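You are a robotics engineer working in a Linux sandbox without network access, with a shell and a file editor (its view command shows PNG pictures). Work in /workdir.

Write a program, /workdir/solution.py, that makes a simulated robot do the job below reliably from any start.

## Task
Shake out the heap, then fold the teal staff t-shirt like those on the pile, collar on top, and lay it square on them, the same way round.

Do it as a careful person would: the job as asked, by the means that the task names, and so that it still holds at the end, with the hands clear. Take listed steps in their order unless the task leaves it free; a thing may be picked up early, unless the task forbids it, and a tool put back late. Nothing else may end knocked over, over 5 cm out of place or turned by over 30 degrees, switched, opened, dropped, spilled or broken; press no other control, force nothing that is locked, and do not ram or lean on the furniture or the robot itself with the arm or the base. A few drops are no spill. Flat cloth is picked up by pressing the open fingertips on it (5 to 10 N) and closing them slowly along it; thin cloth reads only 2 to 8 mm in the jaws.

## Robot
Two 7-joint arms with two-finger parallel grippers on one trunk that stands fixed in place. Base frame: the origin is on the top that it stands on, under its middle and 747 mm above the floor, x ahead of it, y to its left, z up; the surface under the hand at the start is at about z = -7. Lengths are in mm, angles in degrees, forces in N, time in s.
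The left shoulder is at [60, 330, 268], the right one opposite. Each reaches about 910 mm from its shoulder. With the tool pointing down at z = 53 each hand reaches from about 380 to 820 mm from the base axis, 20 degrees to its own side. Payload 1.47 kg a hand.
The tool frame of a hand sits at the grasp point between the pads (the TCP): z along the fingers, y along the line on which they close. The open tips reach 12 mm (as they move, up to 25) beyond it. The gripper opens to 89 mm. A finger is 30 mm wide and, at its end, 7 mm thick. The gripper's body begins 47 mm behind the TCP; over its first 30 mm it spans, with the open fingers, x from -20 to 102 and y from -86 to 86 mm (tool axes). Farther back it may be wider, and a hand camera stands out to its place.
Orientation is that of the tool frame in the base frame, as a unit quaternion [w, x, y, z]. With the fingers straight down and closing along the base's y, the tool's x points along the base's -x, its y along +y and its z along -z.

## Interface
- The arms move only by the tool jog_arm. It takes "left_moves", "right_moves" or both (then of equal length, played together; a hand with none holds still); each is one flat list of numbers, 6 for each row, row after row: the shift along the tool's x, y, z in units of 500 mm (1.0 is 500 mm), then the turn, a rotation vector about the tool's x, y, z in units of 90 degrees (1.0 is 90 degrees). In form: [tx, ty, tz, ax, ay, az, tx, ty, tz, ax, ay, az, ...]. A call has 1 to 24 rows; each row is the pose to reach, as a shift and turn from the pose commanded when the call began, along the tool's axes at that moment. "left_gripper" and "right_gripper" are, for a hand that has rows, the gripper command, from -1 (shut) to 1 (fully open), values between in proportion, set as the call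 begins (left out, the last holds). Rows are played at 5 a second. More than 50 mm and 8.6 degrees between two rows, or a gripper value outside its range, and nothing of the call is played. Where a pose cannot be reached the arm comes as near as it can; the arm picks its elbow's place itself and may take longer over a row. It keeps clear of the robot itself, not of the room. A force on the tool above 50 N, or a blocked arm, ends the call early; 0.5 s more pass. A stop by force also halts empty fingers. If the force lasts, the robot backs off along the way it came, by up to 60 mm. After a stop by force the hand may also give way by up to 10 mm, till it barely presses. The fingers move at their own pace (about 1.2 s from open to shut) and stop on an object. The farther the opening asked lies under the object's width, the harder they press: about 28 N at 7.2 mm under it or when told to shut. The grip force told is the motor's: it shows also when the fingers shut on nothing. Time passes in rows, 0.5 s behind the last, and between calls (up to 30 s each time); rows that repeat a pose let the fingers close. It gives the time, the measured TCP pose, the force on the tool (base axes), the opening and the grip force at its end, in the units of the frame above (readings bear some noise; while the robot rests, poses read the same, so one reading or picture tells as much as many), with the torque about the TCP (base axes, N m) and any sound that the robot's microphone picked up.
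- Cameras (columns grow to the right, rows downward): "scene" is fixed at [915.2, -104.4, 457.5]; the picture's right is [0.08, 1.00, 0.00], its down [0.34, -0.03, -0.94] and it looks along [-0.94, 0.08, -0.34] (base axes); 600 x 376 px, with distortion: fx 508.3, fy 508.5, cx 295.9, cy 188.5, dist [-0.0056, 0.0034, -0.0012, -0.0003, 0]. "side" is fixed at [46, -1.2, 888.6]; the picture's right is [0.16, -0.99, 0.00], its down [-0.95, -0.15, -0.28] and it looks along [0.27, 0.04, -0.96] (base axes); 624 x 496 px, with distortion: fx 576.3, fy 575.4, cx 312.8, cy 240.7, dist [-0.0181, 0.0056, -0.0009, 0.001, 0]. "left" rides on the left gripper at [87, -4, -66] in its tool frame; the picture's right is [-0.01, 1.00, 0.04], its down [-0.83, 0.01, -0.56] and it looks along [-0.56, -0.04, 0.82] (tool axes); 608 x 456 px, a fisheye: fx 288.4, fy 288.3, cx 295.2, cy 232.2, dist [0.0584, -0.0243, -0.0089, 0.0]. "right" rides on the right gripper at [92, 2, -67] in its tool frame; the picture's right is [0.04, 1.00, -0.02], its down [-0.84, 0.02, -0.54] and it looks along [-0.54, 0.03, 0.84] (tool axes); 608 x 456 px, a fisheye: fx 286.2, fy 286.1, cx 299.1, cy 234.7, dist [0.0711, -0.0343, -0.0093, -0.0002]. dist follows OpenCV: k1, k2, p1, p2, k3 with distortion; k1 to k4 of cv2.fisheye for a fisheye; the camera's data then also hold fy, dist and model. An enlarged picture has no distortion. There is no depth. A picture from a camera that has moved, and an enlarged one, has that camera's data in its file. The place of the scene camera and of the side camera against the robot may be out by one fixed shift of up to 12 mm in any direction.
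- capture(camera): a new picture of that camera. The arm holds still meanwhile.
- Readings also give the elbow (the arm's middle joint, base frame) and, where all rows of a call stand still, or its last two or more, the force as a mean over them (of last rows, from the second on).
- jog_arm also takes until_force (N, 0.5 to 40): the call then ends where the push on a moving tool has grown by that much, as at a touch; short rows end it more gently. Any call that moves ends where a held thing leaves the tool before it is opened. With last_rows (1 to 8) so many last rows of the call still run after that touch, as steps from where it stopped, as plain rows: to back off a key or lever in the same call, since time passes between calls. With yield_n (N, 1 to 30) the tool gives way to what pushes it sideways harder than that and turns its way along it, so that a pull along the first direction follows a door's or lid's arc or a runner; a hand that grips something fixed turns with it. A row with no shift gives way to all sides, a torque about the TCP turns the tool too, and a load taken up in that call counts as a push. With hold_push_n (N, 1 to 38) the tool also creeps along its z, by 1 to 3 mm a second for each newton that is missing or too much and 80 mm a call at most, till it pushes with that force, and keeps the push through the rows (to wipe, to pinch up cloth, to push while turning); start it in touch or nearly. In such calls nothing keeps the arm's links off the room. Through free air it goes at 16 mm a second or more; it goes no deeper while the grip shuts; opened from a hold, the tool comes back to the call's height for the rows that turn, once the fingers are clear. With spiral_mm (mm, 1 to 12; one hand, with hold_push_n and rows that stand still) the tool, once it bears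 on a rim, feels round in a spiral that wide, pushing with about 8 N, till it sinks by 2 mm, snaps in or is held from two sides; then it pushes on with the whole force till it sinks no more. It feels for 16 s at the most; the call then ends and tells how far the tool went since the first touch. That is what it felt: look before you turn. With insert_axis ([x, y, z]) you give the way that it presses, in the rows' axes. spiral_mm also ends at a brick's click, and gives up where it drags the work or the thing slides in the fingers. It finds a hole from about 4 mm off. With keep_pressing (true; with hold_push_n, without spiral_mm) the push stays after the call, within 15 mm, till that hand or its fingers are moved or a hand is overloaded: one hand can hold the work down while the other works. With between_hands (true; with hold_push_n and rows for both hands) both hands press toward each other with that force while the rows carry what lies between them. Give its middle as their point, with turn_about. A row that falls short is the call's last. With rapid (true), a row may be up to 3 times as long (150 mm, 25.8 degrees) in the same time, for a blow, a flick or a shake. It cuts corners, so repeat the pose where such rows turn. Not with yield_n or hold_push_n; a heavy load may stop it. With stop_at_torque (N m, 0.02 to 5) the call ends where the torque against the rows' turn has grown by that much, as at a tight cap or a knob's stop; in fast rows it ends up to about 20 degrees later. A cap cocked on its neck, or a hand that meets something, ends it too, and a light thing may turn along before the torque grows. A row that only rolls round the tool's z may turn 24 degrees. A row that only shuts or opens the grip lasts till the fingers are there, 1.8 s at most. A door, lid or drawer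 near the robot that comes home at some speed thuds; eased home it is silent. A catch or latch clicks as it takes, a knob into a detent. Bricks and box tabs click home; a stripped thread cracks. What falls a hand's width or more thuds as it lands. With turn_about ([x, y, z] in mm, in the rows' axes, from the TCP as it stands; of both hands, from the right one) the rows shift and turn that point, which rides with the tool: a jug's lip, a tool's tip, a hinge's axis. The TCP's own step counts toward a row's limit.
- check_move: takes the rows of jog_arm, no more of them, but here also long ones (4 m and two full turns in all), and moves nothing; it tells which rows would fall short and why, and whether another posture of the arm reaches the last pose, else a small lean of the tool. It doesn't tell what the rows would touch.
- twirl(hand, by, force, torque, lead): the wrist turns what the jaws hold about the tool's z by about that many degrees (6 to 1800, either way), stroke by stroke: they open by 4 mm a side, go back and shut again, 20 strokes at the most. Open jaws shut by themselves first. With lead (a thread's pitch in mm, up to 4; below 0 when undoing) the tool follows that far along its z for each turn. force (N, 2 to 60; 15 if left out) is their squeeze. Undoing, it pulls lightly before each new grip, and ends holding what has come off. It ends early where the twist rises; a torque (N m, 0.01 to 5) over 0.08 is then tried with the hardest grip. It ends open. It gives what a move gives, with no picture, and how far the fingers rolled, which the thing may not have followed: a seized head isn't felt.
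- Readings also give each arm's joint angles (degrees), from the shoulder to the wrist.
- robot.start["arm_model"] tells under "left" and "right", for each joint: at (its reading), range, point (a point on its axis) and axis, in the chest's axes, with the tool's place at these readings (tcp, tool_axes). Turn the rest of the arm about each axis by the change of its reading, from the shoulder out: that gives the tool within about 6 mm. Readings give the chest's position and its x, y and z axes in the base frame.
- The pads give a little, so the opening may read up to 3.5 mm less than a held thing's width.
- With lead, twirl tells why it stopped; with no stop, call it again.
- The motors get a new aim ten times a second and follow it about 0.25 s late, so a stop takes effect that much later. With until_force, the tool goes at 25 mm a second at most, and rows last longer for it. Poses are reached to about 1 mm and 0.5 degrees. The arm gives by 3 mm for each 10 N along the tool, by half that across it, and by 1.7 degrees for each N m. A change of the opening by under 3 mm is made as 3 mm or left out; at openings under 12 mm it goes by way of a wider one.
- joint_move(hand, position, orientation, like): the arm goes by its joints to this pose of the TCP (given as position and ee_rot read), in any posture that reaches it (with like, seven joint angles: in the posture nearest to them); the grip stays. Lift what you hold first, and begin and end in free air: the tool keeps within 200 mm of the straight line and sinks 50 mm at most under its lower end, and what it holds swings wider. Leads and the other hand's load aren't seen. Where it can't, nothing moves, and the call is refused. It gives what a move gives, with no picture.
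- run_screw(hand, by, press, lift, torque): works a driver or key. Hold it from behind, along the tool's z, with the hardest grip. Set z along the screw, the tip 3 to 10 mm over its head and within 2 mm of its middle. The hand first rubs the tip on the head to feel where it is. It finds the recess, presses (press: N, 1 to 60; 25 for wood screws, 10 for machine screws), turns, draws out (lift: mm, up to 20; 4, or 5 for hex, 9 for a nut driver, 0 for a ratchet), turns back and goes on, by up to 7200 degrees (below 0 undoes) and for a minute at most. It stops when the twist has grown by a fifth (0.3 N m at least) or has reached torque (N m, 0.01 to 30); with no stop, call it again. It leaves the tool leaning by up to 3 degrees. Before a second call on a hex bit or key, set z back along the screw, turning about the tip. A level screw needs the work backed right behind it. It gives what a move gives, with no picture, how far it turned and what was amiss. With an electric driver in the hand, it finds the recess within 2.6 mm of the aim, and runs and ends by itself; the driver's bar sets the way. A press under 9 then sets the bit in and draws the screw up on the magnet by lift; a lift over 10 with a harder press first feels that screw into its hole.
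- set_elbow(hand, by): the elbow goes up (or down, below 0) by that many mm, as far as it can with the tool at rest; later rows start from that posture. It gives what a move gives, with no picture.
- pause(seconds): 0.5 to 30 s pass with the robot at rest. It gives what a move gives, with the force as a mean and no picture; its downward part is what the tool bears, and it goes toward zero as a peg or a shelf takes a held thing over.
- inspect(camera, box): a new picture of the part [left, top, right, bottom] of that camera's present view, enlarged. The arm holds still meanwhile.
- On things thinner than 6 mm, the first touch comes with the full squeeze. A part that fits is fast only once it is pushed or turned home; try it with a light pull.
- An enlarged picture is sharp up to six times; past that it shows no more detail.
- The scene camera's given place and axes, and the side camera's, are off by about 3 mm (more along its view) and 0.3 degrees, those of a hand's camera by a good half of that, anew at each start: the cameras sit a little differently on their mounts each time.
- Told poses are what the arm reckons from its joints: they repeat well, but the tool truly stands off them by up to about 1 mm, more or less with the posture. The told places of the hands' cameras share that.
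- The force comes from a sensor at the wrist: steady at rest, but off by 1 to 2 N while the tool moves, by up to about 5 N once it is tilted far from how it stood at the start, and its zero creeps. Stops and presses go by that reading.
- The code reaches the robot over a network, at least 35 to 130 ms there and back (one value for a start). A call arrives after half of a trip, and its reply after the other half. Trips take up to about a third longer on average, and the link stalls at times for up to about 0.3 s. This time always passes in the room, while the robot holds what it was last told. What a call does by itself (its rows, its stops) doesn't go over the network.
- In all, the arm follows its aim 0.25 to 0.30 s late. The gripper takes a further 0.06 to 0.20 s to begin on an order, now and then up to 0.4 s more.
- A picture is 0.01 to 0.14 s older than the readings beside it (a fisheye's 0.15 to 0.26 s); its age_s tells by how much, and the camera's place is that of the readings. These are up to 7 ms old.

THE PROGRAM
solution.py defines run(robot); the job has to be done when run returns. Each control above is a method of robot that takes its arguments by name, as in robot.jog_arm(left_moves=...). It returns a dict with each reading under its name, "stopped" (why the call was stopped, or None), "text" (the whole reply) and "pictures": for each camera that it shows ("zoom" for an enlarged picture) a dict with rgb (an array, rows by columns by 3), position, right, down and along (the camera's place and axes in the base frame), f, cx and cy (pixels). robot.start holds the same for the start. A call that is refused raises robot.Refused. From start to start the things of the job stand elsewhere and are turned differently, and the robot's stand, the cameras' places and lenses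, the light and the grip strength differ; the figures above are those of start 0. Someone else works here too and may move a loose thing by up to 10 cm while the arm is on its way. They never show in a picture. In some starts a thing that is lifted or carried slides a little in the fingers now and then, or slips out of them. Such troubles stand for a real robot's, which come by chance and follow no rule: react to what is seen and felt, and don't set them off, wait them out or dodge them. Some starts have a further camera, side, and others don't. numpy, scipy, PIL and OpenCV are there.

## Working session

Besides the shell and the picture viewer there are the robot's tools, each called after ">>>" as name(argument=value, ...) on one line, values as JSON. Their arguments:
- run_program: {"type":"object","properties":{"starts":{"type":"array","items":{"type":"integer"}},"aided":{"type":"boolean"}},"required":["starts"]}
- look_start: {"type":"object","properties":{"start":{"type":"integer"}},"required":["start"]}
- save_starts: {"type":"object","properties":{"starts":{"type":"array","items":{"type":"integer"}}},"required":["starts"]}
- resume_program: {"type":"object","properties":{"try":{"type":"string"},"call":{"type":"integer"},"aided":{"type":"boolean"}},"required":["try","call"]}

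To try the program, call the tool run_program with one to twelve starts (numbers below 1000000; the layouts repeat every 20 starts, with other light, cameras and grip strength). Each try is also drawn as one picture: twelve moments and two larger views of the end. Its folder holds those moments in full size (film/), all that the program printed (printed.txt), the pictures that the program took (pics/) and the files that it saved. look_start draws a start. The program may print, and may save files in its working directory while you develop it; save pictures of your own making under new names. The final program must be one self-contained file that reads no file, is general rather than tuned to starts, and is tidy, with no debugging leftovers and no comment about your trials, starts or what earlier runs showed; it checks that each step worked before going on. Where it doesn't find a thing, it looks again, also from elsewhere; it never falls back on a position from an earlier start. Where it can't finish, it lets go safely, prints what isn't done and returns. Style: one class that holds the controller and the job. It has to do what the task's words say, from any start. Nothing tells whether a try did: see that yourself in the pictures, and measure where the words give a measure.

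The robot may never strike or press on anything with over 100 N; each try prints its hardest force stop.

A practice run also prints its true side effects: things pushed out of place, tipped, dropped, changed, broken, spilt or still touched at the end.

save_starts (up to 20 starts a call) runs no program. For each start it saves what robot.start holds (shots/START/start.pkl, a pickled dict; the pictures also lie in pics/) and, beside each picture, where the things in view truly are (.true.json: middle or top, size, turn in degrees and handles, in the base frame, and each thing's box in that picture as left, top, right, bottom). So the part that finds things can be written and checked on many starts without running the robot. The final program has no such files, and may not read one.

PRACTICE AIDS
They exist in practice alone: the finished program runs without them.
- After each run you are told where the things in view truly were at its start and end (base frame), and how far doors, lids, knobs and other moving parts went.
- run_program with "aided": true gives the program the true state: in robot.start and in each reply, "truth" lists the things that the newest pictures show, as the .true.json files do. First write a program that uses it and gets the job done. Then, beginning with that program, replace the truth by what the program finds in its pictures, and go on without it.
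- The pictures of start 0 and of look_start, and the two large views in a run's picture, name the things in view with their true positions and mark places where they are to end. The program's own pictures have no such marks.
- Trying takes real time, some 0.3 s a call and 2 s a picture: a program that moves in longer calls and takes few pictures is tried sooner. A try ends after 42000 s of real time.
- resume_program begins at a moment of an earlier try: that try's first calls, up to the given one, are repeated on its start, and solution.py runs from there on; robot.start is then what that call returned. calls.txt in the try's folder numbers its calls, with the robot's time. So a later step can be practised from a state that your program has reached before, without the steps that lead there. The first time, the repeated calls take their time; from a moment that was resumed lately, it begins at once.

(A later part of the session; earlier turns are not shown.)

```bash
cd /workdir && ls dev && wc -l dev/core.py dev/job1.py dev/job2.py && cat dev/b.sh && cat dev/core.py
```

```text
b.sh
base.py
cam.py
core.py
drawn.py
e1.py
e10.py
e2.py
e3.py
e4.py
e5.py
e6.py
e7.py
e8.py
e9.py
fin.py
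full.py
hemtest.py
hooks.py
job1.py
job2.py
kin.py
laydata.py
lays.py
m.sh
mk.py
mk2.py
mk3.py
mock.py
mont.py
off.py
pv.py
raw.py
sm.py
starts.py
sub.py
wall.py
why.py
  542 dev/core.py
  414 dev/job1.py
  188 dev/job2.py
 1144 total
cd /workdir; cat dev/core.py dev/job1.py dev/job2.py dev/hooks.py dev/$1.py dev/starts.py > solution.py
"""Shake out a heaped t-shirt, fold it like those on the pile and lay it on them.

Lengths are in mm, angles in degrees.  Places are given in the bench frame: the base frame
turned square to the bench's edges, with z = 0 on the bench top.
"""
import cv2
import numpy as np
from scipy import ndimage, stats
from scipy.spatial.transform import Rotation

HANDS = ("left", "right")
OUTWARD = {"left": 1.0, "right": -1.0}
OTHER = {"left": "right", "right": "left"}
OPEN = 89.0                         # widest opening of the jaws
TIP = 24.0                          # nearly shut fingertips reach this far beyond the TCP
WRIST = 247.0                       # from the TCP back to the wrist
WRIST_OFFSET = 76.0                 # from the wrist across to the hand's axis
UPPER_ARM, FOREARM = 298.0, 351.0
HAND_BALLS = np.array([[0, 0, -WRIST], [0, 0, -180], [0, 0, -110], [95, 0, -80], [0, 50, -65], [0, -50, -65], [0, 0, 0]])
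BALL_RADII = np.array([55] * 4 + [65] * 4 + [70] * 5 + [50, 45, 55, 35, 30, 30, 20])
BALL_BULGES = np.array([0] * 7 + [-15, 20, 20, 10] + [0] * 9)   # how much wider the links are sideways
COMFORT = 15.0                      # the margin that the arms like to keep
CELL = 2.0                          # size of a cell of the maps of the bench
MAP_ORIGIN = np.array([0.0, -800.0])
MAP_SHAPE = (400, 800)
HALF_BODY = 232.0                   # half the width of the shirt's body
HEM_SPANS = (385.0, 505.0)          # how far apart the hands get when they hold the hem's corners
WIDEST = 690.0                      # the hands never go farther apart
NEAREST = 245.0                     # the hands draw the shirt in as far as this
DRAW = 0.77                         # by how much they rise to draw its end in by a millimetre
SLACK = 25.0                        # by how much a neat fold may differ from the pile
SLANT = -20.0                       # the turn at which both hands reach the halved shirt's side
ATTEMPTS = 8
PATIENCE = 700.0                    # no new attempt begins after so many seconds
SEAM = 3.0                          # a seam stands out from the cloth's grain by this factor


class Trouble(Exception):
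    """A step could not be done."""


class ShirtFolder:
    """The controller of both arms, and the job."""

    def __init__(self, robot):
        self.robot = robot
        self.reading = robot.start
        self.bench = np.eye(3)      # the bench's axes in the base frame
        self.level = np.zeros(3)    # the bench frame's origin in the base frame
        self.front = np.inf         # x of the bench's far edge
        self.side = np.inf          # y of the bench's left edge
        self.inner = None           # y at which the free part of the bench ends at the pile
        self.pile = None
        self.draped = False         # whether the shirt may have been left on the pile
        self.pose = {hand: self.measured(hand) for hand in HANDS}
        self.jaws = dict.fromkeys(HANDS, OPEN)  # the openings last asked for
        self.facing = dict(OUTWARD)  # the side of each holding hand on which its camera stands

    # ---------------------------------------------------------------- geometry

    @staticmethod
    def unit(vector):
        vector = np.asarray(vector, float)
        return vector / (np.linalg.norm(vector, axis=-1, keepdims=True) + 1e-9)

    @staticmethod
    def bearing(vector):
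        return float(np.degrees(np.arctan2(vector[1], vector[0])))

    @staticmethod
    def direction(angle):
        return np.array([np.cos(np.radians(angle)), np.sin(np.radians(angle))])

    def axes(self, angle):
        """The directions along a bearing and to the left of it, as rows."""
        return np.array([self.direction(angle), self.direction(angle + 90)])

    @staticmethod
    def wrap(angle, period=360.0):
        return (angle + period / 2) % period - period / 2

    @staticmethod
    def aim(heading, lean=0.0, toward=0.0):
        """Fingers down with the camera on the side `heading`, then leaning toward `toward`."""
        turn = Rotation.from_euler("ZYZ", [toward, -lean, heading - toward], degrees=True)
        return turn.as_matrix() @ np.diag([1.0, -1.0, -1.0])

    def to_base(self, points):
        return np.asarray(points, float) @ self.bench.T + self.level

    def to_bench(self, points):
        return (np.asarray(points, float) - self.level) @ self.bench

    # -------------------------------------------------------------- kinematics

    def measured(self, hand):
        w, x, y, z = self.reading[hand + "_ee_rot"]
        axes = Rotation.from_quat([x, y, z, w]).as_matrix()
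        return self.to_bench(self.reading[hand + "_position"]), self.bench.T @ axes

    def joints(self, hand):
        return np.array(self.reading[hand + "_joint angles"], float)

    def force(self, hand):
        return np.array(self.reading[hand + "_wrist_force"], float) @ self.bench

    def shoulder(self, hand):
        start = self.robot.start
        return self.to_bench(np.add(start["arm_model"][hand]["point"][0], start["chest position"]))

    def chain(self, hand, angles):
        """The tool's place and axes, and the joints' places and axes, at these joint angles."""
        model = self.robot.start["arm_model"][hand]
        points, axes = np.array(model["point"]), self.unit(model["axis"])
        turns = Rotation.from_rotvec(axes * np.radians(angles - model["at"])[:, None]).as_matrix()
        turn, shift = self.bench.T, self.to_bench(self.robot.start["chest position"])
        for i, step in enumerate(turns):
            point = turn @ points[i] + shift
            turn = turn @ step
            shift = point - turn @ points[i]
            points[i], axes[i] = point, turn @ axes[i]
        return turn @ model["tcp"] + shift, turn @ np.transpose(model["tool_axes"]), points, axes

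    def response(self, hand, angles, free=1.0):
        """The tool's pose, and how the joints answer its shift (by 300 mm) and turn (by a radian)."""
        place, turn, points, axes = self.chain(hand, angles)
        jacobian = np.vstack([np.cross(axes, place - points).T / 300, axes.T]) * free
        return place, turn, jacobian.T @ np.linalg.inv(jacobian @ jacobian.T + 0.002 * np.eye(6))

    def follow(self, hand, angles, pose, free=1.0):
        """Joint angles with which the arm follows to a near pose, and by how much it misses it."""
        low, high = np.transpose(self.robot.start["arm_model"][hand]["range"])
        for _ in range(25):
            place, turn, response = self.response(hand, angles, free)
            error = np.r_[(pose[0] - place) / 300, Rotation.from_matrix(pose[1] @ turn.T).as_rotvec()]
            if np.linalg.norm(error) < 0.004:
                break
            step = response @ error
            angles = np.clip(angles + np.degrees(step * min(1.0, 0.15 / np.abs(step).max())), low, high)
        return angles, 300 * np.linalg.norm(error)

    def balls(self, hand, angles):
        """Centres of the balls that cover an arm, from its foot to its fingers."""
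        place, turn, points, _ = self.chain(hand, angles)
        return np.vstack([np.linspace(points[0] - [0, 0, 230], points[0], 4), np.linspace(points[0], points[2], 4),
                          np.linspace(points[3], points[4], 5), place + HAND_BALLS @ turn.T])

    def margins(self, hand, angles, other):
        """How far an arm is from its joints' stops, its reach, the room and the other arm's balls."""
        centres = self.balls(hand, angles)
        x, y, z = centres.T
        low, high = np.transpose(self.robot.start["arm_model"][hand]["range"])
        reach = UPPER_ARM + FOREARM - 4 - np.linalg.norm(centres[12] - centres[3])
        beside = np.maximum(self.side + 70 - y, x - self.front + 100) - BALL_RADII - BALL_BULGES
        room = np.min([x + 100, np.hypot(x, y) - BALL_RADII - 25, beside], axis=0)
        apart = (np.linalg.norm(centres[:, None] - other, axis=2) - BALL_RADII).min(axis=1) - BALL_RADII
        return np.r_[3 * (angles - low), 3 * (high - angles), 1.5 * reach, room[7:], apart[5:], z[-1] - 10]

    def rehearse(self, paths, give=False):
        """The paths, tried on the arms' model; with `give`, the hands lean where that makes room."""
        angles = {hand: self.joints(hand) for hand in HANDS}
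        balls = {hand: self.balls(hand, angles[hand]) for hand in HANDS}
        least = {hand: np.minimum(0, self.margins(hand, angles[hand], balls[OTHER[hand]]) - 3) for hand in paths}
        leans = {hand: np.zeros(3) for hand in paths}
        tried = {hand: [] for hand in paths}
        for row in zip(*paths.values()):
            poses, misses = {}, {}
            for hand, pose in zip(paths, row):
                poses[hand] = self.leaning(pose, leans[hand])
                angles[hand], misses[hand] = self.follow(hand, angles[hand], poses[hand])
                balls[hand] = self.balls(hand, angles[hand])
            for hand, pose in zip(paths, row):
                other = balls[OTHER[hand]]
                margins = self.margins(hand, angles[hand], other)
                for _ in range(2 if give and (leans[hand].any() or margins.min() < COMFORT) else 0):
                    leans[hand] = self.relief(hand, angles[hand], other, margins, leans[hand])
                    poses[hand] = self.leaning(pose, leans[hand])
                    angles[hand], misses[hand] = self.follow(hand, angles[hand], poses[hand])
                    margins = self.margins(hand, angles[hand], other)
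                if misses[hand] > 4:
                    raise Trouble(f"the {hand} hand can't reach {pose[0].round()}")
                if (margins < least[hand]).any():
                    raise Trouble(f"the {hand} arm has no room at {pose[0].round()}")
                tried[hand].append(poses[hand])
        return tried

    @staticmethod
    def leaning(pose, lean):
        """A pose turned about its fingertips by a rotation vector in the tool's axes."""
        turn = pose[1] @ Rotation.from_rotvec(lean, degrees=True).as_matrix()
        return pose[0] + TIP * (pose[1][:, 2] - turn[:, 2]), turn

    def relief(self, hand, angles, other, margins, lean):
        """The least lean of the hand that makes its arm's margins comfortable."""
        place, turn, response = self.response(hand, angles)
        slopes = np.transpose([self.margins(hand, angles + response[:, 3:] @ axis, other) - margins
                               for axis in turn.T])
        stiffness = np.diag([np.interp(place[2], [40, 130], [25, 0.6]), 0.6, 0.6])
        needs = COMFORT - margins + slopes @ lean
        wanted = lean
        for _ in range(6):
            tight = slopes @ wanted < needs
            best = np.linalg.solve(slopes[tight].T @ slopes[tight] + stiffness, slopes[tight].T @ needs[tight])
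            wanted = min(np.linspace(wanted, best, 9),
                         key=lambda w: w @ stiffness @ w + (np.maximum(needs - slopes @ w, 0) ** 2).sum())
        return lean + np.clip(wanted - lean, -10, 10)

    # ------------------------------------------------------------------ motion

    def note(self, reply):
        """Keep a call's readings; where the arm ended off its aim, go on from where it is."""
        self.reading = reply
        for hand in HANDS:
            place, turn = self.measured(hand)
            aimed_place, aimed_turn = self.pose[hand]
            if np.linalg.norm(place - aimed_place) > 2.5:
                aimed_place = place
            if Rotation.from_matrix(turn @ aimed_turn.T).magnitude() > np.radians(1.5):
                aimed_turn = turn
            self.pose[hand] = aimed_place, aimed_turn

    def play(self, paths, grip=None, **options):
        """Play equally long lists of poses; tell whether a touch that was asked for ended them."""
        for first in range(0, max(map(len, paths.values())), 24):
            call = dict(options)
            for hand, path in paths.items():
                place, turn = self.pose[hand]
                part = path[first:first + 24]
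                rows = [np.r_[(p - place) @ turn / 500,
                              Rotation.from_matrix(turn.T @ t).as_rotvec(degrees=True) / 90]
                        for p, t in part]
                call[hand + "_moves"] = np.ravel(rows).tolist()
                if grip and hand in grip:
                    call[hand + "_gripper"] = float(2 * grip[hand] / OPEN - 1)
            reply = self.robot.jog_arm(**call)
            self.jaws.update(grip or {})
            self.pose.update({hand: path[first:first + 24][-1] for hand, path in paths.items()})
            self.note(reply)
            if reply["stopped"]:
                if "until_force" in options and "asked" in reply["stopped"]:
                    return True
                raise Trouble(reply["stopped"])
        return False

    def tilt(self, hand, places):
        """The least lean of the hand that keeps the wrist in reach and the elbow off the wall."""
        offsets = np.atleast_2d(places) - self.shoulder(hand)
        reach = np.hypot(offsets[:, :1], offsets[:, 1:2])
        leans = np.radians(np.arange(-50.0, 96.0))
        out = reach - WRIST * np.sin(leans) - WRIST_OFFSET * np.cos(leans)
        up = offsets[:, 2:] + WRIST * np.cos(leans) - WRIST_OFFSET * np.sin(leans)
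        far = np.hypot(out, up)
        bend = (UPPER_ARM ** 2 + far ** 2 - FOREARM ** 2) / (2 * UPPER_ARM * far)
        backward = np.degrees(np.arctan2(up, out) + np.arccos(np.clip(bend, -1, 1))) - 100
        cost = np.degrees(np.abs(leans)) + 4 * np.maximum(backward, 0) + 6 * np.maximum(far - 622, 0)
        weights = np.exp(cost.min(axis=1, keepdims=True) - cost)
        lean = weights @ leans / weights.sum(axis=1)
        return Rotation.from_rotvec(self.unit(np.cross(offsets, [0, 0, 1])) * lean[:, None]).as_matrix()

    def easy(self, hand, place, heading=None):
        """The pose at a place that is easiest for the arm, by default with the camera outermost."""
        place = np.array(place, float)
        if heading is None:
            heading = self.bearing(place - self.shoulder(hand))
        return place, self.tilt(hand, place)[0] @ self.aim(heading)

    def between(self, hand, start, goal, shares):
        """Poses along the straight line between two, leaning on the way as the arm needs it."""
        headings, rests = [], []
        for place, turn in (start, goal):
            upright = self.tilt(hand, place)[0].T @ turn
            reach = self.bearing(place - self.shoulder(hand))
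            headings.append(reach + self.wrap(self.bearing(upright[:, 0]) - reach))
< truncated 53 characters >pright)
        shares = shares[:, None]
        places = start[0] + (goal[0] - start[0]) * shares
        twist = Rotation.from_matrix(rests[0].T @ rests[1]).as_rotvec()
        turns = Rotation.from_euler("z", headings[0] + (headings[1] - headings[0]) * shares, degrees=True)
        return places, (self.tilt(hand, places) @ turns.as_matrix() @ self.aim(0) @ rests[0]
                        @ Rotation.from_rotvec(twist * shares).as_matrix())

    def route(self, goals, step):
        """Poses, row by row, that take the hands through their lists of goals together."""
        now, turn = dict(self.pose), step / 5 if step > 48 else 7.5
        paths = {hand: [] for hand in goals}
        fine = np.linspace(0, 1, 81)
        for leg in range(max(map(len, goals.values()))):
            ends, rows = {}, np.full(len(fine) - 1, 1e-6)
            for hand, stops in goals.items():
                place, axes = stops[min(leg, len(stops) - 1)]
                ends[hand] = (now[hand][0] if place is None else np.array(place, float),
                              now[hand][1] if axes is None else axes)
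                places, turns = self.between(hand, now[hand], ends[hand], fine)
                twists = Rotation.from_matrix(turns[1:] @ turns[:-1].transpose(0, 2, 1)).magnitude()
                shifts = np.linalg.norm(np.diff(places, axis=0), axis=1)
                rows = np.max([rows, shifts / step, np.degrees(twists) / turn], axis=0)
            rows = np.r_[0, np.cumsum(rows)]
            shares = np.interp(np.linspace(0, rows[-1], int(np.ceil(rows[-1])) + 1)[1:], rows, fine)
            for hand, end in ends.items():
                paths[hand] += list(zip(*self.between(hand, now[hand], end, shares)))
            now.update(ends)
        return paths

    def move(self, goals, step=48.0, **options):
        """Move hands to a (place, axes) or through a list of them; None keeps what is."""
        goals = {hand: goal if isinstance(goal, list) else [goal] for hand, goal in goals.items()}
        if step > 48:
            options["rapid"] = True
        paths = self.rehearse(self.route(goals, step), give=True)
        return self.play(self.split(paths, 3 if step > 48 else 1), **options)

    def feasible(self, goals, step=80.0):
        try:
            self.rehearse(self.route(goals, step), give=True)
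        except Trouble:
            return False
        return True

    def split(self, paths, pace):
        """The paths with rows added where one is too long to be played."""
        parts = {hand: [self.pose[hand]] for hand in paths}
        for row in zip(*paths.values()):
            steps = {hand: (place - parts[hand][-1][0], Rotation.from_matrix(turn @ parts[hand][-1][1].T).as_rotvec())
                     for hand, (place, turn) in zip(paths, row)}
            size = max(max(np.linalg.norm(shift) / 49.5, np.linalg.norm(twist) / 0.148) for shift, twist in steps.values())
            shares = np.linspace(0, 1, int(size / pace) + 2)[1:]
            for hand, (shift, twist) in steps.items():
                place, turn = parts[hand][-1]
                parts[hand] += [(place + shift * k, Rotation.from_rotvec(twist * k).as_matrix() @ turn) for k in shares]
        return {hand: part[1:] for hand, part in parts.items()}

    def touch(self, hand, depth):
        """Lower a hand by so much at the most; tell whether it met something."""
        place, turn = self.pose[hand]
        return self.play({hand: [(place - [0, 0, drop], turn) for drop in range(3, depth, 3)]}, until_force=3)

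    def grip(self, openings):
        self.play({hand: [self.pose[hand]] for hand in openings}, openings)

    def upright(self, hand, pose):
        """Joint angles for a pose with the upper arm untwisted, so that the elbow stands upright."""
        place, turn = pose
        reach = self.bearing(self.bench @ (place - turn[:, 2] * WRIST - self.shoulder(hand)))
        angles = np.array([-OUTWARD[hand] * reach, 0, 0, 90, 0, 70, 0])
        for step in zip(*self.between(hand, self.chain(hand, angles)[:2], pose, np.linspace(0, 1, 5))):
            angles = self.follow(hand, angles, step, np.arange(7) != 2)[0]
        return angles

    def untwist(self, hands=HANDS, allowed=18.0):
        """Bring elbows that have drifted sideways upright again; the hands stay where they are."""
        for hand in hands:
            pose, twisted = self.pose[hand], self.joints(hand)
            if abs(twisted[2]) > allowed:
                upright = self.upright(hand, pose)
                stray = np.linalg.norm(self.chain(hand, (twisted + upright) / 2)[0] - pose[0])
                stages = int(np.sqrt(stray / (20 if self.holds(hand) else 80))) + 1
                for angles in np.linspace(twisted, upright, stages + 1)[1:]:
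                    self.swing_to(hand, pose, self.follow(hand, angles, pose)[0])

    def swing_to(self, hand, pose, posture=None):
        """Go to a pose by the joints; by default, into the posture with the elbow upright."""
        x, y, z, w = Rotation.from_matrix(self.bench @ pose[1]).as_quat().tolist()
        reply = self.robot.joint_move(hand=hand, position=self.to_base(pose[0]).tolist(), orientation=[w, x, y, z],
                                      like=(self.upright(hand, pose) if posture is None else posture).tolist())
        self.pose[hand] = pose
        self.note(reply)
        if reply["stopped"]:
            raise Trouble(reply["stopped"])

    def set_frame(self, bench, level):
        poses = {hand: (self.to_base(p), self.bench @ t) for hand, (p, t) in self.pose.items()}
        self.bench, self.level = bench, np.array([0.0, 0.0, level])
        self.pose = {hand: (self.to_bench(p), bench.T @ t) for hand, (p, t) in poses.items()}

    def holds(self, hand):
        return self.jaws[hand] == 0 and self.reading[hand + "_opening"] > 0.6

    # ------------------------------------------------------------------ vision

    def capture(self, camera):
        return self.robot.capture(camera=camera)["pictures"][camera]

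    def enlarge(self, camera, picture, place, radius):
        """A sharper picture of what lies round a place that this camera's picture shows."""
        ring = [place + np.r_[radius * self.direction(angle), 0] for angle in range(0, 360, 45)]
        pixels = np.clip(self.project(picture, ring), 0, np.array(picture["rgb"].shape[1::-1]) - 1).astype(int)
        box = np.r_[pixels.min(axis=0), pixels.max(axis=0)].tolist()
        return self.robot.inspect(camera=camera, box=box)["pictures"]["zoom"]

    def project(self, picture, points):
        """Pixels at which points show in a picture; far outside it if they are out of view."""
        offsets = self.to_base(points) - picture["position"]
        x, y, z = (offsets @ picture[axis] for axis in ("right", "down", "along"))
        radius = np.hypot(x, y) + 1e-9
        angle = np.arctan2(radius, z)
        if picture.get("model") == "fisheye":
            spread = angle * np.polyval(np.r_[picture["dist"][::-1], 1], angle ** 2)
        else:
            spread = np.tan(angle)
        scale = np.where(angle < 1.05, spread, 50) / radius
        return np.stack([picture["cx"] + picture["f"] * x * scale,
                         picture["cy"] + picture.get("fy", picture["f"]) * y * scale], -1)

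    def sample(self, picture, points):
        pixels = self.project(picture, points).astype(np.float32)
        return cv2.remap(np.ascontiguousarray(picture["rgb"]), pixels, None, cv2.INTER_LINEAR)

    def plan_view(self, picture, height=0.0):
        """A picture as a map of the level plane at this height: rows along x, columns along y."""
        cells = np.moveaxis(np.indices(MAP_SHAPE), 0, -1) * CELL + MAP_ORIGIN
        return self.sample(picture, np.dstack([cells, np.full(MAP_SHAPE, height)]))

    @staticmethod
    def at(image, points):
        """Values of a map at places on the bench."""
        cells = np.moveaxis((np.asarray(points) - MAP_ORIGIN) / CELL, -1, 0)
        return ndimage.map_coordinates(image.astype(np.float32), cells, order=1)

    @staticmethod
    def disc(radius):
        size = 2 * int(round(radius / CELL)) + 1
        return cv2.getStructuringElement(cv2.MORPH_ELLIPSE, (size, size))

    def teal(self, image):
        red, green, blue = cv2.split(cv2.GaussianBlur(image.astype(np.float32), (0, 0), 0.8))
        mask = ((green - red > 0.2 * (green + red) + 2) & (blue > red)).astype(np.uint8)
        mask = cv2.morphologyEx(mask, cv2.MORPH_OPEN, self.disc(4))
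        return cv2.morphologyEx(mask, cv2.MORPH_CLOSE, self.disc(4))

    @staticmethod
    def blobs(mask, least=8000.0):
        """The patches of a mask that have at least this area, filled, the largest first."""
        labels, count = ndimage.label(mask)
        areas = np.bincount(labels.ravel(), minlength=count + 1)[1:] * CELL ** 2
        return [ndimage.binary_fill_holes(labels == i + 1).astype(np.uint8)
                for i in np.argsort(-areas) if areas[i] >= least]

    @staticmethod
    def cells(mask):
        return np.argwhere(mask) * CELL + MAP_ORIGIN

    @staticmethod
    def outline(mask, spacing=4.0):
        """Evenly spaced places round a patch, anticlockwise."""
        contours, _ = cv2.findContours(mask, cv2.RETR_EXTERNAL, cv2.CHAIN_APPROX_NONE)
        points = max(contours, key=len)[:, 0, ::-1] * CELL + MAP_ORIGIN
        points = ndimage.gaussian_filter1d(points, 1.5, axis=0, mode="wrap")
        points = np.vstack([points, points[0]])
        run = np.r_[0, np.cumsum(np.linalg.norm(np.diff(points, axis=0), axis=1))]
        even = np.arange(0, run[-1], spacing)
        return np.stack([np.interp(even, run, points[:, i]) for i in (0, 1)], -1)

    def bench_edges(self, picture):
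        """The bench's turn, and the distances of its far and its left edge."""
        view = self.plan_view(picture)
        colour = np.log(cv2.GaussianBlur(view.astype(np.float32), (0, 0), 1.0) + 10)
        layers = cv2.split(colour)

        def edge(angle, distances, along):
            normal, line = self.direction(angle), self.direction(angle + 90)
            places = distances[:, None, None] * normal + along[:, None] * line
            values = np.stack([self.at(layer, places) for layer in layers], -1)
            steps = np.linalg.norm(values[4:] - values[:-4], axis=-1)
            scores = np.percentile(np.minimum(steps, 0.5), 30, axis=1) + 0.2 * steps.mean(axis=1)
            return scores, distances[2:-2]

        def far_edge(angle):
            return edge(angle, np.arange(420.0, 720.0, 2), np.arange(40.0, 380.0, 8))

        def first_peak(scores, distances):
            first = int(np.argmax(scores > min(0.22, 0.6 * scores.max())))
            return distances[first + np.argmax(scores[first:first + 6])]

        angle = max(np.arange(-12, 12.1, 0.4), key=lambda a: far_edge(a)[0].max())
        scores, distances = far_edge(angle)
        if scores.max() < 0.08:
            raise Trouble("the bench's edge doesn't show")
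        front = first_peak(scores, distances)
        side = first_peak(*edge(angle + 90, np.arange(250.0, 760.0, 2), np.arange(15.0, 200.0, 5) - front))
        return angle, front, side

    def rectangle(self, mask):
        """Middle, bearing of the long sides, length and width of a roughly oblong patch."""
        points = self.outline(mask)
        _, size, angle = cv2.minAreaRect(points.astype(np.float32))
        angle = self.wrap(angle + (90 if size[0] < size[1] else 0), 180)
        for _ in range(3):
            axes = self.axes(angle)
            along, across = axes @ points.T
            mid = (along.max() + along.min()) / 2, np.median(across)
            flank = np.abs(along - mid[0]) < 0.36 * np.ptp(along)
            sides = [flank & (across < across.mean()), flank & (across > across.mean())]
            slope = np.mean([np.polyfit(along[side], across[side], 1)[0] for side in sides])
            angle += np.degrees(np.arctan(slope))
        low, high = (np.median(across[side]) for side in sides)
        near, far = np.percentile(along, [1, 99])
        middle = np.array([near + far, low + high]) / 2 @ axes
        return {"middle": middle, "angle": angle, "length": far - near, "width": high - low,
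                "fill": mask.sum() * CELL ** 2 / (np.ptp(along) * np.ptp(across))}

    def corners(self, oblong, margin=0.0):
        half = np.array([oblong["length"], oblong["width"]]) / 2 + margin
        return oblong["middle"] + np.array([[1, 1], [-1, 1], [-1, -1], [1, -1]]) * half @ self.axes(oblong["angle"])

    def rim(self, mask, starts, angle):
        """Where lines from places inside a patch, along a bearing, leave it."""
        steps = np.arange(0, 400.0)
        places = np.asarray(starts)[:, None] + steps[:, None] * self.direction(angle)
        return places[np.arange(len(places)), np.argmax(self.at(mask, places) < 0.5, axis=1)]

    def straight_edge(self, mask, inside, angle, offsets):
        """The edge of a patch beyond a place: its point straight ahead, and the bearing out of it."""
        axes = self.axes(angle)
        ahead = (self.rim(mask, inside + offsets[:, None] * axes[1], angle) - inside) @ axes[0]
        slope, middle = stats.siegelslopes(ahead, offsets)
        return inside + middle * axes[0], angle - np.degrees(np.arctan(slope))

    def neckline(self, picture, neck, angle, sweep):
        """How clearly the deep seam of a collar's front curves round a place, and where it runs."""
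        turns, radii = np.radians(np.arange(-sweep, sweep + 1.0))[:, None], np.arange(45, 104, 0.6)
        places = neck[:2] + np.dstack([-radii * np.cos(turns), 1.3 * radii * np.sin(turns)]) @ self.axes(angle)
        shade = np.log(self.sample(picture, np.insert(places, 2, neck[2], axis=2))[..., 1:].sum(axis=2) + 10.0)
        lines = ndimage.gaussian_filter(shade - shade.mean(), (2.5, 1.8), order=(0, 2), truncate=6)
        totals = np.clip(lines / (1.48 * np.median(np.abs(lines)) + 1e-9), -1, 5)
        jumps = 0.2 * np.subtract.outer(*[np.arange(len(radii))] * 2) ** 2
        for i in range(1, len(turns)):
            totals[i] += (totals[i - 1] - jumps).max(axis=1)
        path = [totals[-1].argmax()]
        for total in totals[-2::-1]:
            path.append((total - jumps[path[-1]]).argmax())
        return totals[-1].max() / len(turns), places[np.arange(len(turns)), path[::-1]]

    def front_collar(self, camera, picture, neck, angle):
        """The middle of the collar's edge near a place, if the shirt lies front up there."""
        close = self.enlarge(camera, picture, neck - np.r_[40 * self.direction(angle), 0], 150)
        across = self.direction(angle + 90)
        for _ in range(3):
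            clarity, seam = self.neckline(close, neck, angle, 72)
            neck = neck + np.r_[across, 0] * np.mean((np.r_[seam[:24], seam[-24:]] - neck[:2]) @ across)
        if clarity < SEAM:
            raise Trouble("the front of the collar doesn't show")
        return neck[:2]
```

```bash
cd /workdir && cat dev/job1.py
```

```text
    # ------------------------------------------------------------------ survey

    def lookout(self, hand):
        """The pose from which the left hand overlooks the free bench, and the right the pile."""
        if self.pile is None:
            return np.array([480.0, 270.0 * OUTWARD[hand], 490.0]), self.aim(0, 14)
        y = (self.side + self.inner) / 2 if hand == "left" else self.pile["middle"][1]
        return np.array([450.0, y, 490.0]), self.aim(0, 6)

    def search(self, hand, find):
        """What a function finds in a hand's picture, taken from here or else from nearby."""
        place, turn = self.pose[hand]
        for shift in ([0, -70, 30], [-40, 50, 50]):
            try:
                return find(self.capture(hand))
            except Trouble:
                self.move({hand: (place + shift, turn)})
        return find(self.capture(hand))

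    def survey(self):
        """Find the bench's edges and height, and the pile."""
        for hand in HANDS:
            self.swing_to(hand, self.lookout(hand))
        picture, (angle, self.front, self.side) = self.search("left", lambda seen: (seen, self.bench_edges(seen)))
        self.set_frame(self.bench @ Rotation.from_euler("z", angle, degrees=True).as_matrix(), self.level[2])
        spots = [[self.front - 70, y] for y in min(self.side - 150, 330) + np.array([0, -60, 60, -120, -180])]
        bare = self.at(ndimage.distance_transform_edt(1 - self.teal(self.plan_view(picture))) * CELL, spots)
        spot = spots[np.argmax(np.minimum(bare, 60))]
        self.move({"left": (spot + [60], self.aim(0))}, grip={"left": 20})
        if not self.touch("left", 70):
            raise Trouble("the bench top wasn't felt")
        self.set_frame(self.bench, self.reading["left_position"][2] - TIP)
        _, self.front, self.side = self.bench_edges(picture)
        self.search("right", self.find_pile)
        self.move({hand: self.lookout(hand) for hand in HANDS}, grip={"left": OPEN})
        self.search("right", self.find_pile)

    def find_pile(self, picture, height=45.0):
        """Find the oblong of the folded shirts, whose top is at about this height."""
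        cloth = self.teal(self.plan_view(picture, height))
        for radius in (8, 50, 100):
            for mask in self.blobs(cv2.morphologyEx(cloth, cv2.MORPH_OPEN, self.disc(radius)), 60000):
                pile = self.rectangle(mask)
                if pile["fill"] > 0.83 and pile["length"] < 1.45 * pile["width"]:
                    self.set_pile(dict(pile, height=height), picture)
                    return
        raise Trouble("the pile doesn't show")

    def set_pile(self, pile, picture):
        self.pile = dict(pile, corner=self.pile_corner(pile, picture))
        self.inner = self.corners(pile, 20)[:, 1].max()

    def pile_corner(self, pile, picture):
        """The far right corner of the pile, which the shirt leaves in view, and its right edge's bearing."""
        mask = self.teal(self.plan_view(picture, pile["height"]))
        corner, angle = self.corners(pile)[3], pile["angle"]
        for _ in range(3):
            outside = corner - np.array([pile["length"] / 2, 125]) @ self.axes(angle)
            side, inward = self.straight_edge(1 - mask, outside, angle + 90, np.arange(-60.0, 121, 10))
            angle = inward - 90
            axes = self.axes(angle)
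            far = self.rim(mask, side + np.arange(25.0, 75, 5)[:, None] * axes[1], angle)
            corner = side + axes[0] * np.median((far - side) @ axes[0])
        return corner, angle

    def track_pile(self):
        """Follow the pile with the right hand's camera, in case it has been moved."""
        pile, picture = self.pile, self.capture("right")
        (before, old_angle), (now, angle) = pile["corner"], self.pile_corner(pile, picture)
        turn = angle - old_angle
        if 20 < np.linalg.norm(now - before) < 140 and abs(turn) < 20:
            middle = now + (pile["middle"] - before) @ self.axes(turn)
            self.set_pile(dict(pile, middle=middle, angle=pile["angle"] + turn), picture)

    def beyond_pile(self, points):
        """How far places lie outside the pile's edges."""
        offsets = (points - self.pile["middle"]) @ self.axes(self.pile["angle"]).T
        return (np.abs(offsets) - [self.pile["length"] / 2, self.pile["width"] / 2]).max(axis=-1)

    def find_shirt(self, picture, height=5.0, near=None):
        """The patch that the shirt covers beside the pile: the largest, or that nearest a place."""
        mask = self.teal(self.plan_view(picture, height))
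        eye = self.to_bench(picture["position"])
        foot = self.corners(self.pile, 14)
        top = eye[:2] + (foot - eye[:2]) * (eye[2] - height) / (eye[2] - self.pile["height"])
        cells = ((np.vstack([foot, top]) - MAP_ORIGIN) / CELL)[:, ::-1].round().astype(np.int32)
        cv2.fillConvexPoly(mask, cv2.convexHull(cells), 0)
        found = self.blobs(mask, 2000)
        if not found:
            raise Trouble("the shirt doesn't show")
        if near is None:
            return found[0]
        return min(found, key=lambda patch: np.linalg.norm(self.cells(patch) - near, axis=1).min())

    # ---------------------------------------------------------------- handling

    def approach(self, spots, above=130.0):
        """Goals that bring the open fingertips down on the cloth at (place, heading)."""
        return {hand: [self.easy(hand, np.r_[place, TIP + above], heading),
                       (np.r_[place, TIP + 45], self.aim(heading)), (np.r_[place, TIP + 4], self.aim(heading))]
                for hand, (place, heading) in spots.items()}

    def pinch(self, spots, width=56.0, above=130.0):
        """Pinch the cloth on the bench at (place, heading); tell whether all these hands hold it."""
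        self.move(self.approach(spots, above), step=80, grip=dict.fromkeys(spots, width))
        return self.shut(spots)

    def shut(self, hands):
        """Press the open fingertips on the cloth and shut them; tell whether all hold cloth."""
        self.play({hand: [self.pose[hand]] * 2 for hand in hands}, dict.fromkeys(hands, 0), hold_push_n=6)
        self.facing.update({hand: OUTWARD[hand] for hand in hands})
        return all(map(self.holds, hands))

    def let_go(self, views, part=False):
        """Open these hands and take them up to their poses; with `part`, they first slide apart."""
        self.play({hand: [self.pose[hand]] * 2 for hand in views}, dict.fromkeys(views, 45))
        if part:
            away = (self.pose["left"][0] - self.pose["right"][0]) * [1, 1, 0] / self.span()
            self.move({hand: self.shifted(hand, away * 36 * out + [0, 0, 10]) for hand, out in OUTWARD.items()}, step=20)
        self.move({hand: [self.shifted(hand, [0, 0, 70]), view] for hand, view in views.items()},
                  step=80, grip=dict.fromkeys(views, OPEN))
        self.untwist(views)

    def shifted(self, hand, shift):
        """The hand's pose moved by so much, with the lean that the new place needs."""
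        place, turn = self.pose[hand]
        now, then = self.tilt(hand, [place, place + shift])
        return place + shift, then @ now.T @ turn

    def pair(self, middle, z, span, angle=0.0, turn=90.0):
        """Poses of both hands that hold the shirt between them."""
        across = self.direction(angle + 90) * span / 2
        return {hand: self.easy(hand, np.r_[middle + out * across, z], angle + turn * self.facing[hand])
                for hand, out in OUTWARD.items()}

    def carry(self, *stops, **options):
        """Take the shirt through these poses of both hands."""
        self.move({hand: [stop[hand] for stop in stops] for hand in HANDS}, **options)
        if not all(map(self.holds, HANDS)):
            raise Trouble("the shirt slipped out of a hand")

    def span(self):
        return np.linalg.norm(self.pose["left"][0] - self.pose["right"][0])

    def between_hands(self):
        return (self.pose["left"][0] + self.pose["right"][0])[:2] / 2

    def keeper(self):
        """A hand that holds the shirt, if there is one."""
        return next(filter(self.holds, HANDS), None)

    def heading_for(self, hand, place, heading):
        """This side for the camera, or the opposite one if the wrist can't turn so far."""
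        reach = self.bearing(place - self.shoulder(hand)[:2])
        return heading if abs(self.wrap(heading - reach)) < 158 else heading + 180

    def sharpness(self, mask, points):
        """The share of bare bench round places on the shirt's outline."""
        return 1 - self.at(cv2.blur(mask.astype(np.float32), (41, 41)), points)

    def tip_spot(self, hand, mask, tip, inset):
        """A place just inside a tip of the outline, and the heading out of the cloth."""
        cells = self.cells(mask)
        outward = self.unit(tip - cells[np.linalg.norm(cells - tip, axis=1) < 60].mean(axis=0))
        place = tip - outward * inset
        return place, self.heading_for(hand, place, self.bearing(outward))

    def take_tip(self, hand, merit, near=None, height=8.0, above=130.0):
        """Pinch the place on the shirt's outline that has the most merit and is in reach."""
        view = self.pose[hand]
        for inset in (24, 32, 40):
            mask = self.search(hand, lambda picture: self.find_shirt(picture, height, near))
            points = self.outline(mask)
            radius = np.linalg.norm(points - self.shoulder(hand)[:2], axis=1)
            usable = ((radius > 240) & (radius < 735) & (points[:, 0] > 150) & (points[:, 0] < self.front - 8)
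                      & (points[:, 1] > self.pile["middle"][1]) & (points[:, 1] < self.side - 8))
            merits = np.where(usable, merit(mask, points), -np.inf)
            while merits.max() > -np.inf:
                tip = points[np.argmax(merits)]
                spots = {hand: self.tip_spot(hand, mask, tip, inset)}
                if self.beyond_pile(spots[hand][0]) > 48 and self.feasible(self.approach(spots, above)):
                    break
                merits[np.linalg.norm(points - tip, axis=1) < 25] = -np.inf
            else:
                raise Trouble(f"no tip of the shirt is in the {hand} hand's reach")
            if self.pinch(spots, above=above):
                return
            self.let_go({hand: view})
        raise Trouble(f"the {hand} hand got no hold of the shirt")

    # ------------------------------------------------------------- shaking out

    def pick_up(self):
        """Get two tips of the shirt that lie far apart into the hands; tell which has the older hold."""
        if self.keeper() is None:
            try:
                self.take_tip("left", lambda mask, points: self.sharpness(mask, points) - 0.2 * (points[:, 0] < 180),
                              height=25, above=170)
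            except Trouble:
                if not (self.draped and self.take_from_pile()):
                    raise
            hand = self.keeper()
            self.hand_over(hand)
            self.grip({hand: OPEN})
        hand = self.keeper()
        self.hand_over(hand)
        self.draped = False
        return hand

    def take_from_pile(self):
        """Pinch the shirt where it bulges above the pile's top; tell whether it was there."""
        pile = self.pile
        for across, depth in ((0, 0), (70, 4), (-70, 8)):
            spot = pile["middle"] + [120, across] @ self.axes(pile["angle"])
            self.move({"right": [(np.r_[spot, pile["height"] + TIP + above], self.aim(pile["angle"]))
                                 for above in (60, -depth)]}, grip={"right": 56})
            self.grip({"right": 0})
            if self.holds("right"):
                return True
            self.let_go({"right": self.lookout("right")})
        return False

    def hand_over(self, hand):
        """Shake the shirt in one hand, lay its lowest tip out, and take that with the other."""
        other, out = OTHER[hand], OUTWARD[hand]
        if hand == "left":
            spot, start = np.array([420.0, self.inner + 170]), np.array([420.0, self.inner + 110])
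            watch = np.array([470.0, spot[1] - 330, 260]), self.aim(-90, 55, 90)
        else:
            spot = start = np.array([400.0, min(self.inner + 270, 190)])
            watch = np.array([560.0, min(spot[1] + 250, self.side - 150), 200]), self.aim(55, 28, -125)
        offset = spot - self.shoulder(hand)[:2]
        top = np.r_[spot, min(920, 340 + np.sqrt(635 ** 2 - (np.linalg.norm(offset) - WRIST) ** 2))]
        rise = np.r_[(self.pose[hand][0][:2] + spot) / 2, max(380, self.pose[hand][0][2])]
        self.move({hand: [self.easy(hand, rise), (top, self.aim(self.bearing(offset), 90, self.bearing(offset)))],
                   other: [(np.r_[watch[0][:2], 420], self.aim(0)), watch]}, step=70)
        self.flick(hand)
        while (length := self.hanging_length(hand)) is None:
            if self.pose[hand][0][2] < 350 or not self.holds(hand):
                raise Trouble("no cloth hangs from the hand")
            self.move({hand: self.easy(hand, self.pose[hand][0] - [0, 0, 140])}, step=80)
        first = np.r_[start, min(self.pose[hand][0][2], length + 30)]
        last = np.r_[start + [20, out * 320], max(length - 230, 120)]
        view = np.r_[450, min(start[1] - out * 90, self.side - 110), 380], self.aim(0, 6)
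        self.move({hand: [self.easy(hand, first), self.easy(hand, last)], other: [(None, None), view]})
        self.take_tip(other, lambda mask, points: -out * points[:, 1], near=start + [0, out * 120])

    def flick(self, hand):
        """Flap the level hand down and up from the wrist."""
        place, turn = self.pose[hand]
        lever = [WRIST_OFFSET, 0, WRIST]
        dips = Rotation.from_euler("y", -24 * np.c_[[1, 2, 1, 0] * 2 + [1, 0] * 2], degrees=True).as_matrix()
        self.play(self.rehearse({hand: [(place + (t - turn) @ lever, t) for t in turn @ dips]}), rapid=True)

    def hanging_length(self, hand):
        """How far the shirt hangs down from a hand, as the other one sees it."""
        picture = self.capture(OTHER[hand])
        top, eye = self.pose[hand][0], self.to_bench(picture["position"])
        ahead, across = self.axes(self.bearing(top - eye))
        heights, offsets = np.meshgrid(np.arange(0, top[2], CELL), np.arange(-200, 200, CELL), indexing="ij")
        mask = self.teal(self.sample(picture, np.dstack([top[:2] + offsets[..., None] * across, heights])))
        rays = [np.r_[corner, z] - eye for corner in self.corners(self.pile, 15) for z in (0, self.pile["height"] + 5)]
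        rays = [ray * ((top - eye)[:2] @ ahead) / (ray[:2] @ ahead) for ray in rays if ray[:2] @ ahead > 20]
        if len(rays) > 2:
            pile = np.array([[ray[:2] @ across + 200, eye[2] + ray[2]] for ray in rays]) / CELL
            cv2.fillConvexPoly(mask, cv2.convexHull(pile.round().astype(np.int32)), 0)
        found = self.blobs(mask, 1200)
        return top[2] - np.nonzero(found[0])[0].min() * CELL if found else None

    def lane(self, span):
        """The y along which hands so far apart carry the shirt over the free bench."""
        best = (self.side + self.inner) / 2 if span < HEM_SPANS[1] else max(self.inner + HALF_BODY + 15, 0)
        return min(best, self.side - 86 - span / 2)

    def shake_out(self, most):
        """Lift the shirt in both hands, pull it just taut and shake it; tell the hands' distance."""
        middle, z = [self.front - 100, self.lane(most)], 710
        least = np.clip(self.span() - 15, 260, most - 20)
        low = {hand: self.shifted(hand, [0, 0, max(0, 120 - self.pose[hand][0][2])]) for hand in HANDS}
        self.carry(low, self.pair([460, middle[1]], 400, min(least, 420)), self.pair(middle, z, least), step=70)
        self.carry(self.pair(middle, z, most), step=5, until_force=2.5)
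        span = self.span() - 8
        self.untwist()
        self.play(self.rehearse({hand: [(place + [50 * dip, -4 * OUTWARD[hand], -100 * dip], turn)
                                        for dip in [1, 0] * 3 + [0]]
                                 for hand, (place, turn) in self.pose.items()}), rapid=True)
        return span

    def lay_out(self, span):
        """Let the shirt hang beyond the bench's far edge, and start to draw it in over that."""
        x, z, turn = NEAREST, 620 - DRAW * (self.front - NEAREST), 90
        if span > HEM_SPANS[1]:
            x, z, turn, span = self.front - 310, 265 if span > 565 else 330, 102, min(span, 570)
        y = self.lane(span)
        angle = np.clip((self.inner + HALF_BODY + 15 - y) / 5, 0, 10)
        self.carry(self.pair([self.front + 50, y], 700, span), self.pair([self.front + 50, y], 470, span),
                   self.pair([x, y], z, span, angle, turn))

    def draw_in(self, spare, steps):
        """Raise the hands till the shirt's end lies so far inside the bench's edge; give the last view of it."""
        while True:
            picture = self.capture("right")
            mask = self.find_shirt(picture, 4, self.between_hands() + [100, 0])
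            excess = self.far_end(mask)[0] - self.front + spare
            if excess < 0 or not steps:
                return picture, mask
            self.carry({hand: self.shifted(hand, [0, 0, DRAW * (min(excess, spare + 15) + 12)]) for hand in HANDS})
            steps -= 1

    def far_end(self, mask):
        """Where the shirt reaches farthest from the robot, slim spikes aside."""
        end = self.cells(mask)[-150:]
        return np.array([end[0, 0], np.median(end[:, 1])])

    def find_hem(self, mask):
        """The left and the right corner of the hem, if the shirt's far end is square and as wide as that."""
        cells = self.cells(mask)
        strips = {}
        for angle in range(-24, 25, 2):
            turned = cells @ self.axes(angle).T
            strips[angle] = turned[np.abs(np.percentile(turned[:, 0], 99) - 50 - turned[:, 0]) < 50]
        angle = max(strips, key=lambda angle: len(strips[angle]))
        far, (right, left) = strips[angle][:, 0].max(), np.percentile(strips[angle][:, 1], [0.5, 99.5])
        corners = np.array([[far, left], [far, right]]) @ self.axes(angle)
        fill = len(strips[angle]) * CELL ** 2 / (100 * (left - right))
        if fill < 0.925 or not 405 < left - right < 500 or corners[:, 0].min() < 350:
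            return None
        points = self.outline(mask)
        return np.array([points[np.linalg.norm(points - corner, axis=1).argmin()] for corner in corners])

    def take_hem(self, corners):
        angle = self.bearing(corners[0] - corners[1]) - 90
        spots = {}
        for (hand, out), corner in zip(OUTWARD.items(), corners):
            place = np.minimum(corner - np.array([20, 22 * out]) @ self.axes(angle), [self.front - 24, np.inf])
            reach = self.bearing(place - self.shoulder(hand)[:2])
            spots[hand] = place, np.clip(angle + 90 * out, reach - 155, reach + 155)
        if not self.pinch(spots):
            raise Trouble("a corner of the hem wasn't caught")

    def find_neck(self, mask):
        """The middle of the collar's edge, if the shirt's far end has the shape of its shoulders."""
        cells = self.cells(mask)
        depths = self.far_end(mask)[0] - cells[:, 0]
        collar, shoulders = (cells[np.abs(depths - depth) < 15] for depth in (20, 100))
        if not (150 < len(collar) * CELL ** 2 / 30 < 340 < len(shoulders) * CELL ** 2 / 30):
            return None
        middle = collar.mean(axis=0)
        if abs(middle[1] - self.between_hands()[1]) > 75 or abs(middle[1] - shoulders[:, 1].mean()) > 50:
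            return None
        neck = np.median(self.rim(mask, middle + np.linspace([-20, -40], [-20, 40], 9), 0), axis=0)
        return neck if self.front - 75 < neck[0] < self.front else None

    def front_is_up(self, picture, neck):
        close = self.enlarge("right", picture, np.r_[neck - [50, 0], 4], 145)
        return max(self.neckline(close, np.r_[neck + [0, aside], 4], 0, 45)[0] for aside in range(-30, 31, 15)) > SEAM

    def swap_hands(self):
        """Put both held corners down, one behind the other, and take each with the other hand."""
        y = min(self.side - 235, self.inner + 390)
        line = np.clip(self.inner + 70, -90, 70)
        ends = {"left": np.array([self.front - 55, line + 30]), "right": np.array([205.0, line])}
        self.carry(self.pair([410, y], 690, 290), self.pair([410, y], 270, 290),
                   {"left": self.easy("left", np.r_[ends["left"], 40], 0),
                    "right": self.easy("right", np.r_[ends["right"], 40], -90)}, step=60)
        self.let_go({hand: self.lookout(hand) for hand in HANDS})
        mask = self.search("left", self.find_shirt)
        points = self.outline(mask)
        spots = {}
        for hand in HANDS:
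            near = points[np.linalg.norm(points - ends[OTHER[hand]], axis=1) < 70]
            if not len(near):
                raise Trouble("a corner of the hem doesn't show where it was put down")
            spots[hand] = self.tip_spot(hand, mask, near[np.argmax(self.sharpness(mask, near))], 24)[0], 15 * OUTWARD[hand]
        if not self.pinch(spots, above=150):
            raise Trouble("a corner of the hem wasn't caught")
        self.facing["left"] *= -1

    def spread(self, hand):
        """Work the shirt round until the hands hold its hem and it lies back up; tell where its collar is."""
        by_hem = False
        for turn in range(10):
            span = self.shake_out(HEM_SPANS[1] - 1 if by_hem else WIDEST)
            self.lay_out(span)
            if HEM_SPANS[0] < span < HEM_SPANS[1]:
                picture, mask = self.draw_in(2, 6)
                if (neck := self.find_neck(mask)) is not None:
                    if not self.front_is_up(picture, neck):
                        return neck
                    self.swap_hands()
                    by_hem = True
                    continue
            aside = self.far_end(self.draw_in(55, 3)[1])[1] - self.between_hands()[1]
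            if turn % 2 == 0 and span > 565 and 90 < abs(aside) < 240:
                hand = "left" if aside > 0 else "right"
            by_hem = self.regrip(hand)
            hand = OTHER[hand]
        raise Trouble("the shirt didn't come open")

    def regrip(self, hand):
        """Take the laid shirt's hem if that lies farthest, and tell so; else take its farthest tip in this hand."""
        y = self.between_hands()[1]
        self.carry(self.pair([NEAREST, y], 110, max(self.span() - 20, 260)))
        self.let_go({hand: self.lookout(hand) if hand == "left" else self.easy(hand, [440, 50, 450], 0)})
        near, held = [400, y], self.pose[OTHER[hand]][0][:2]
        hem = self.find_hem(self.search(hand, lambda picture: self.find_shirt(picture, near=near)))
        if hem is None:
            self.take_tip(hand, lambda mask, points: points[:, 0] + 300 * self.sharpness(mask, points)
                          - 1000 * (np.linalg.norm(points - held, axis=1) < 265), near)
        else:
            self.let_go({OTHER[hand]: self.shifted(OTHER[hand], [120, 0, 90])})
            self.take_hem(hem)
        return hem is not None
```

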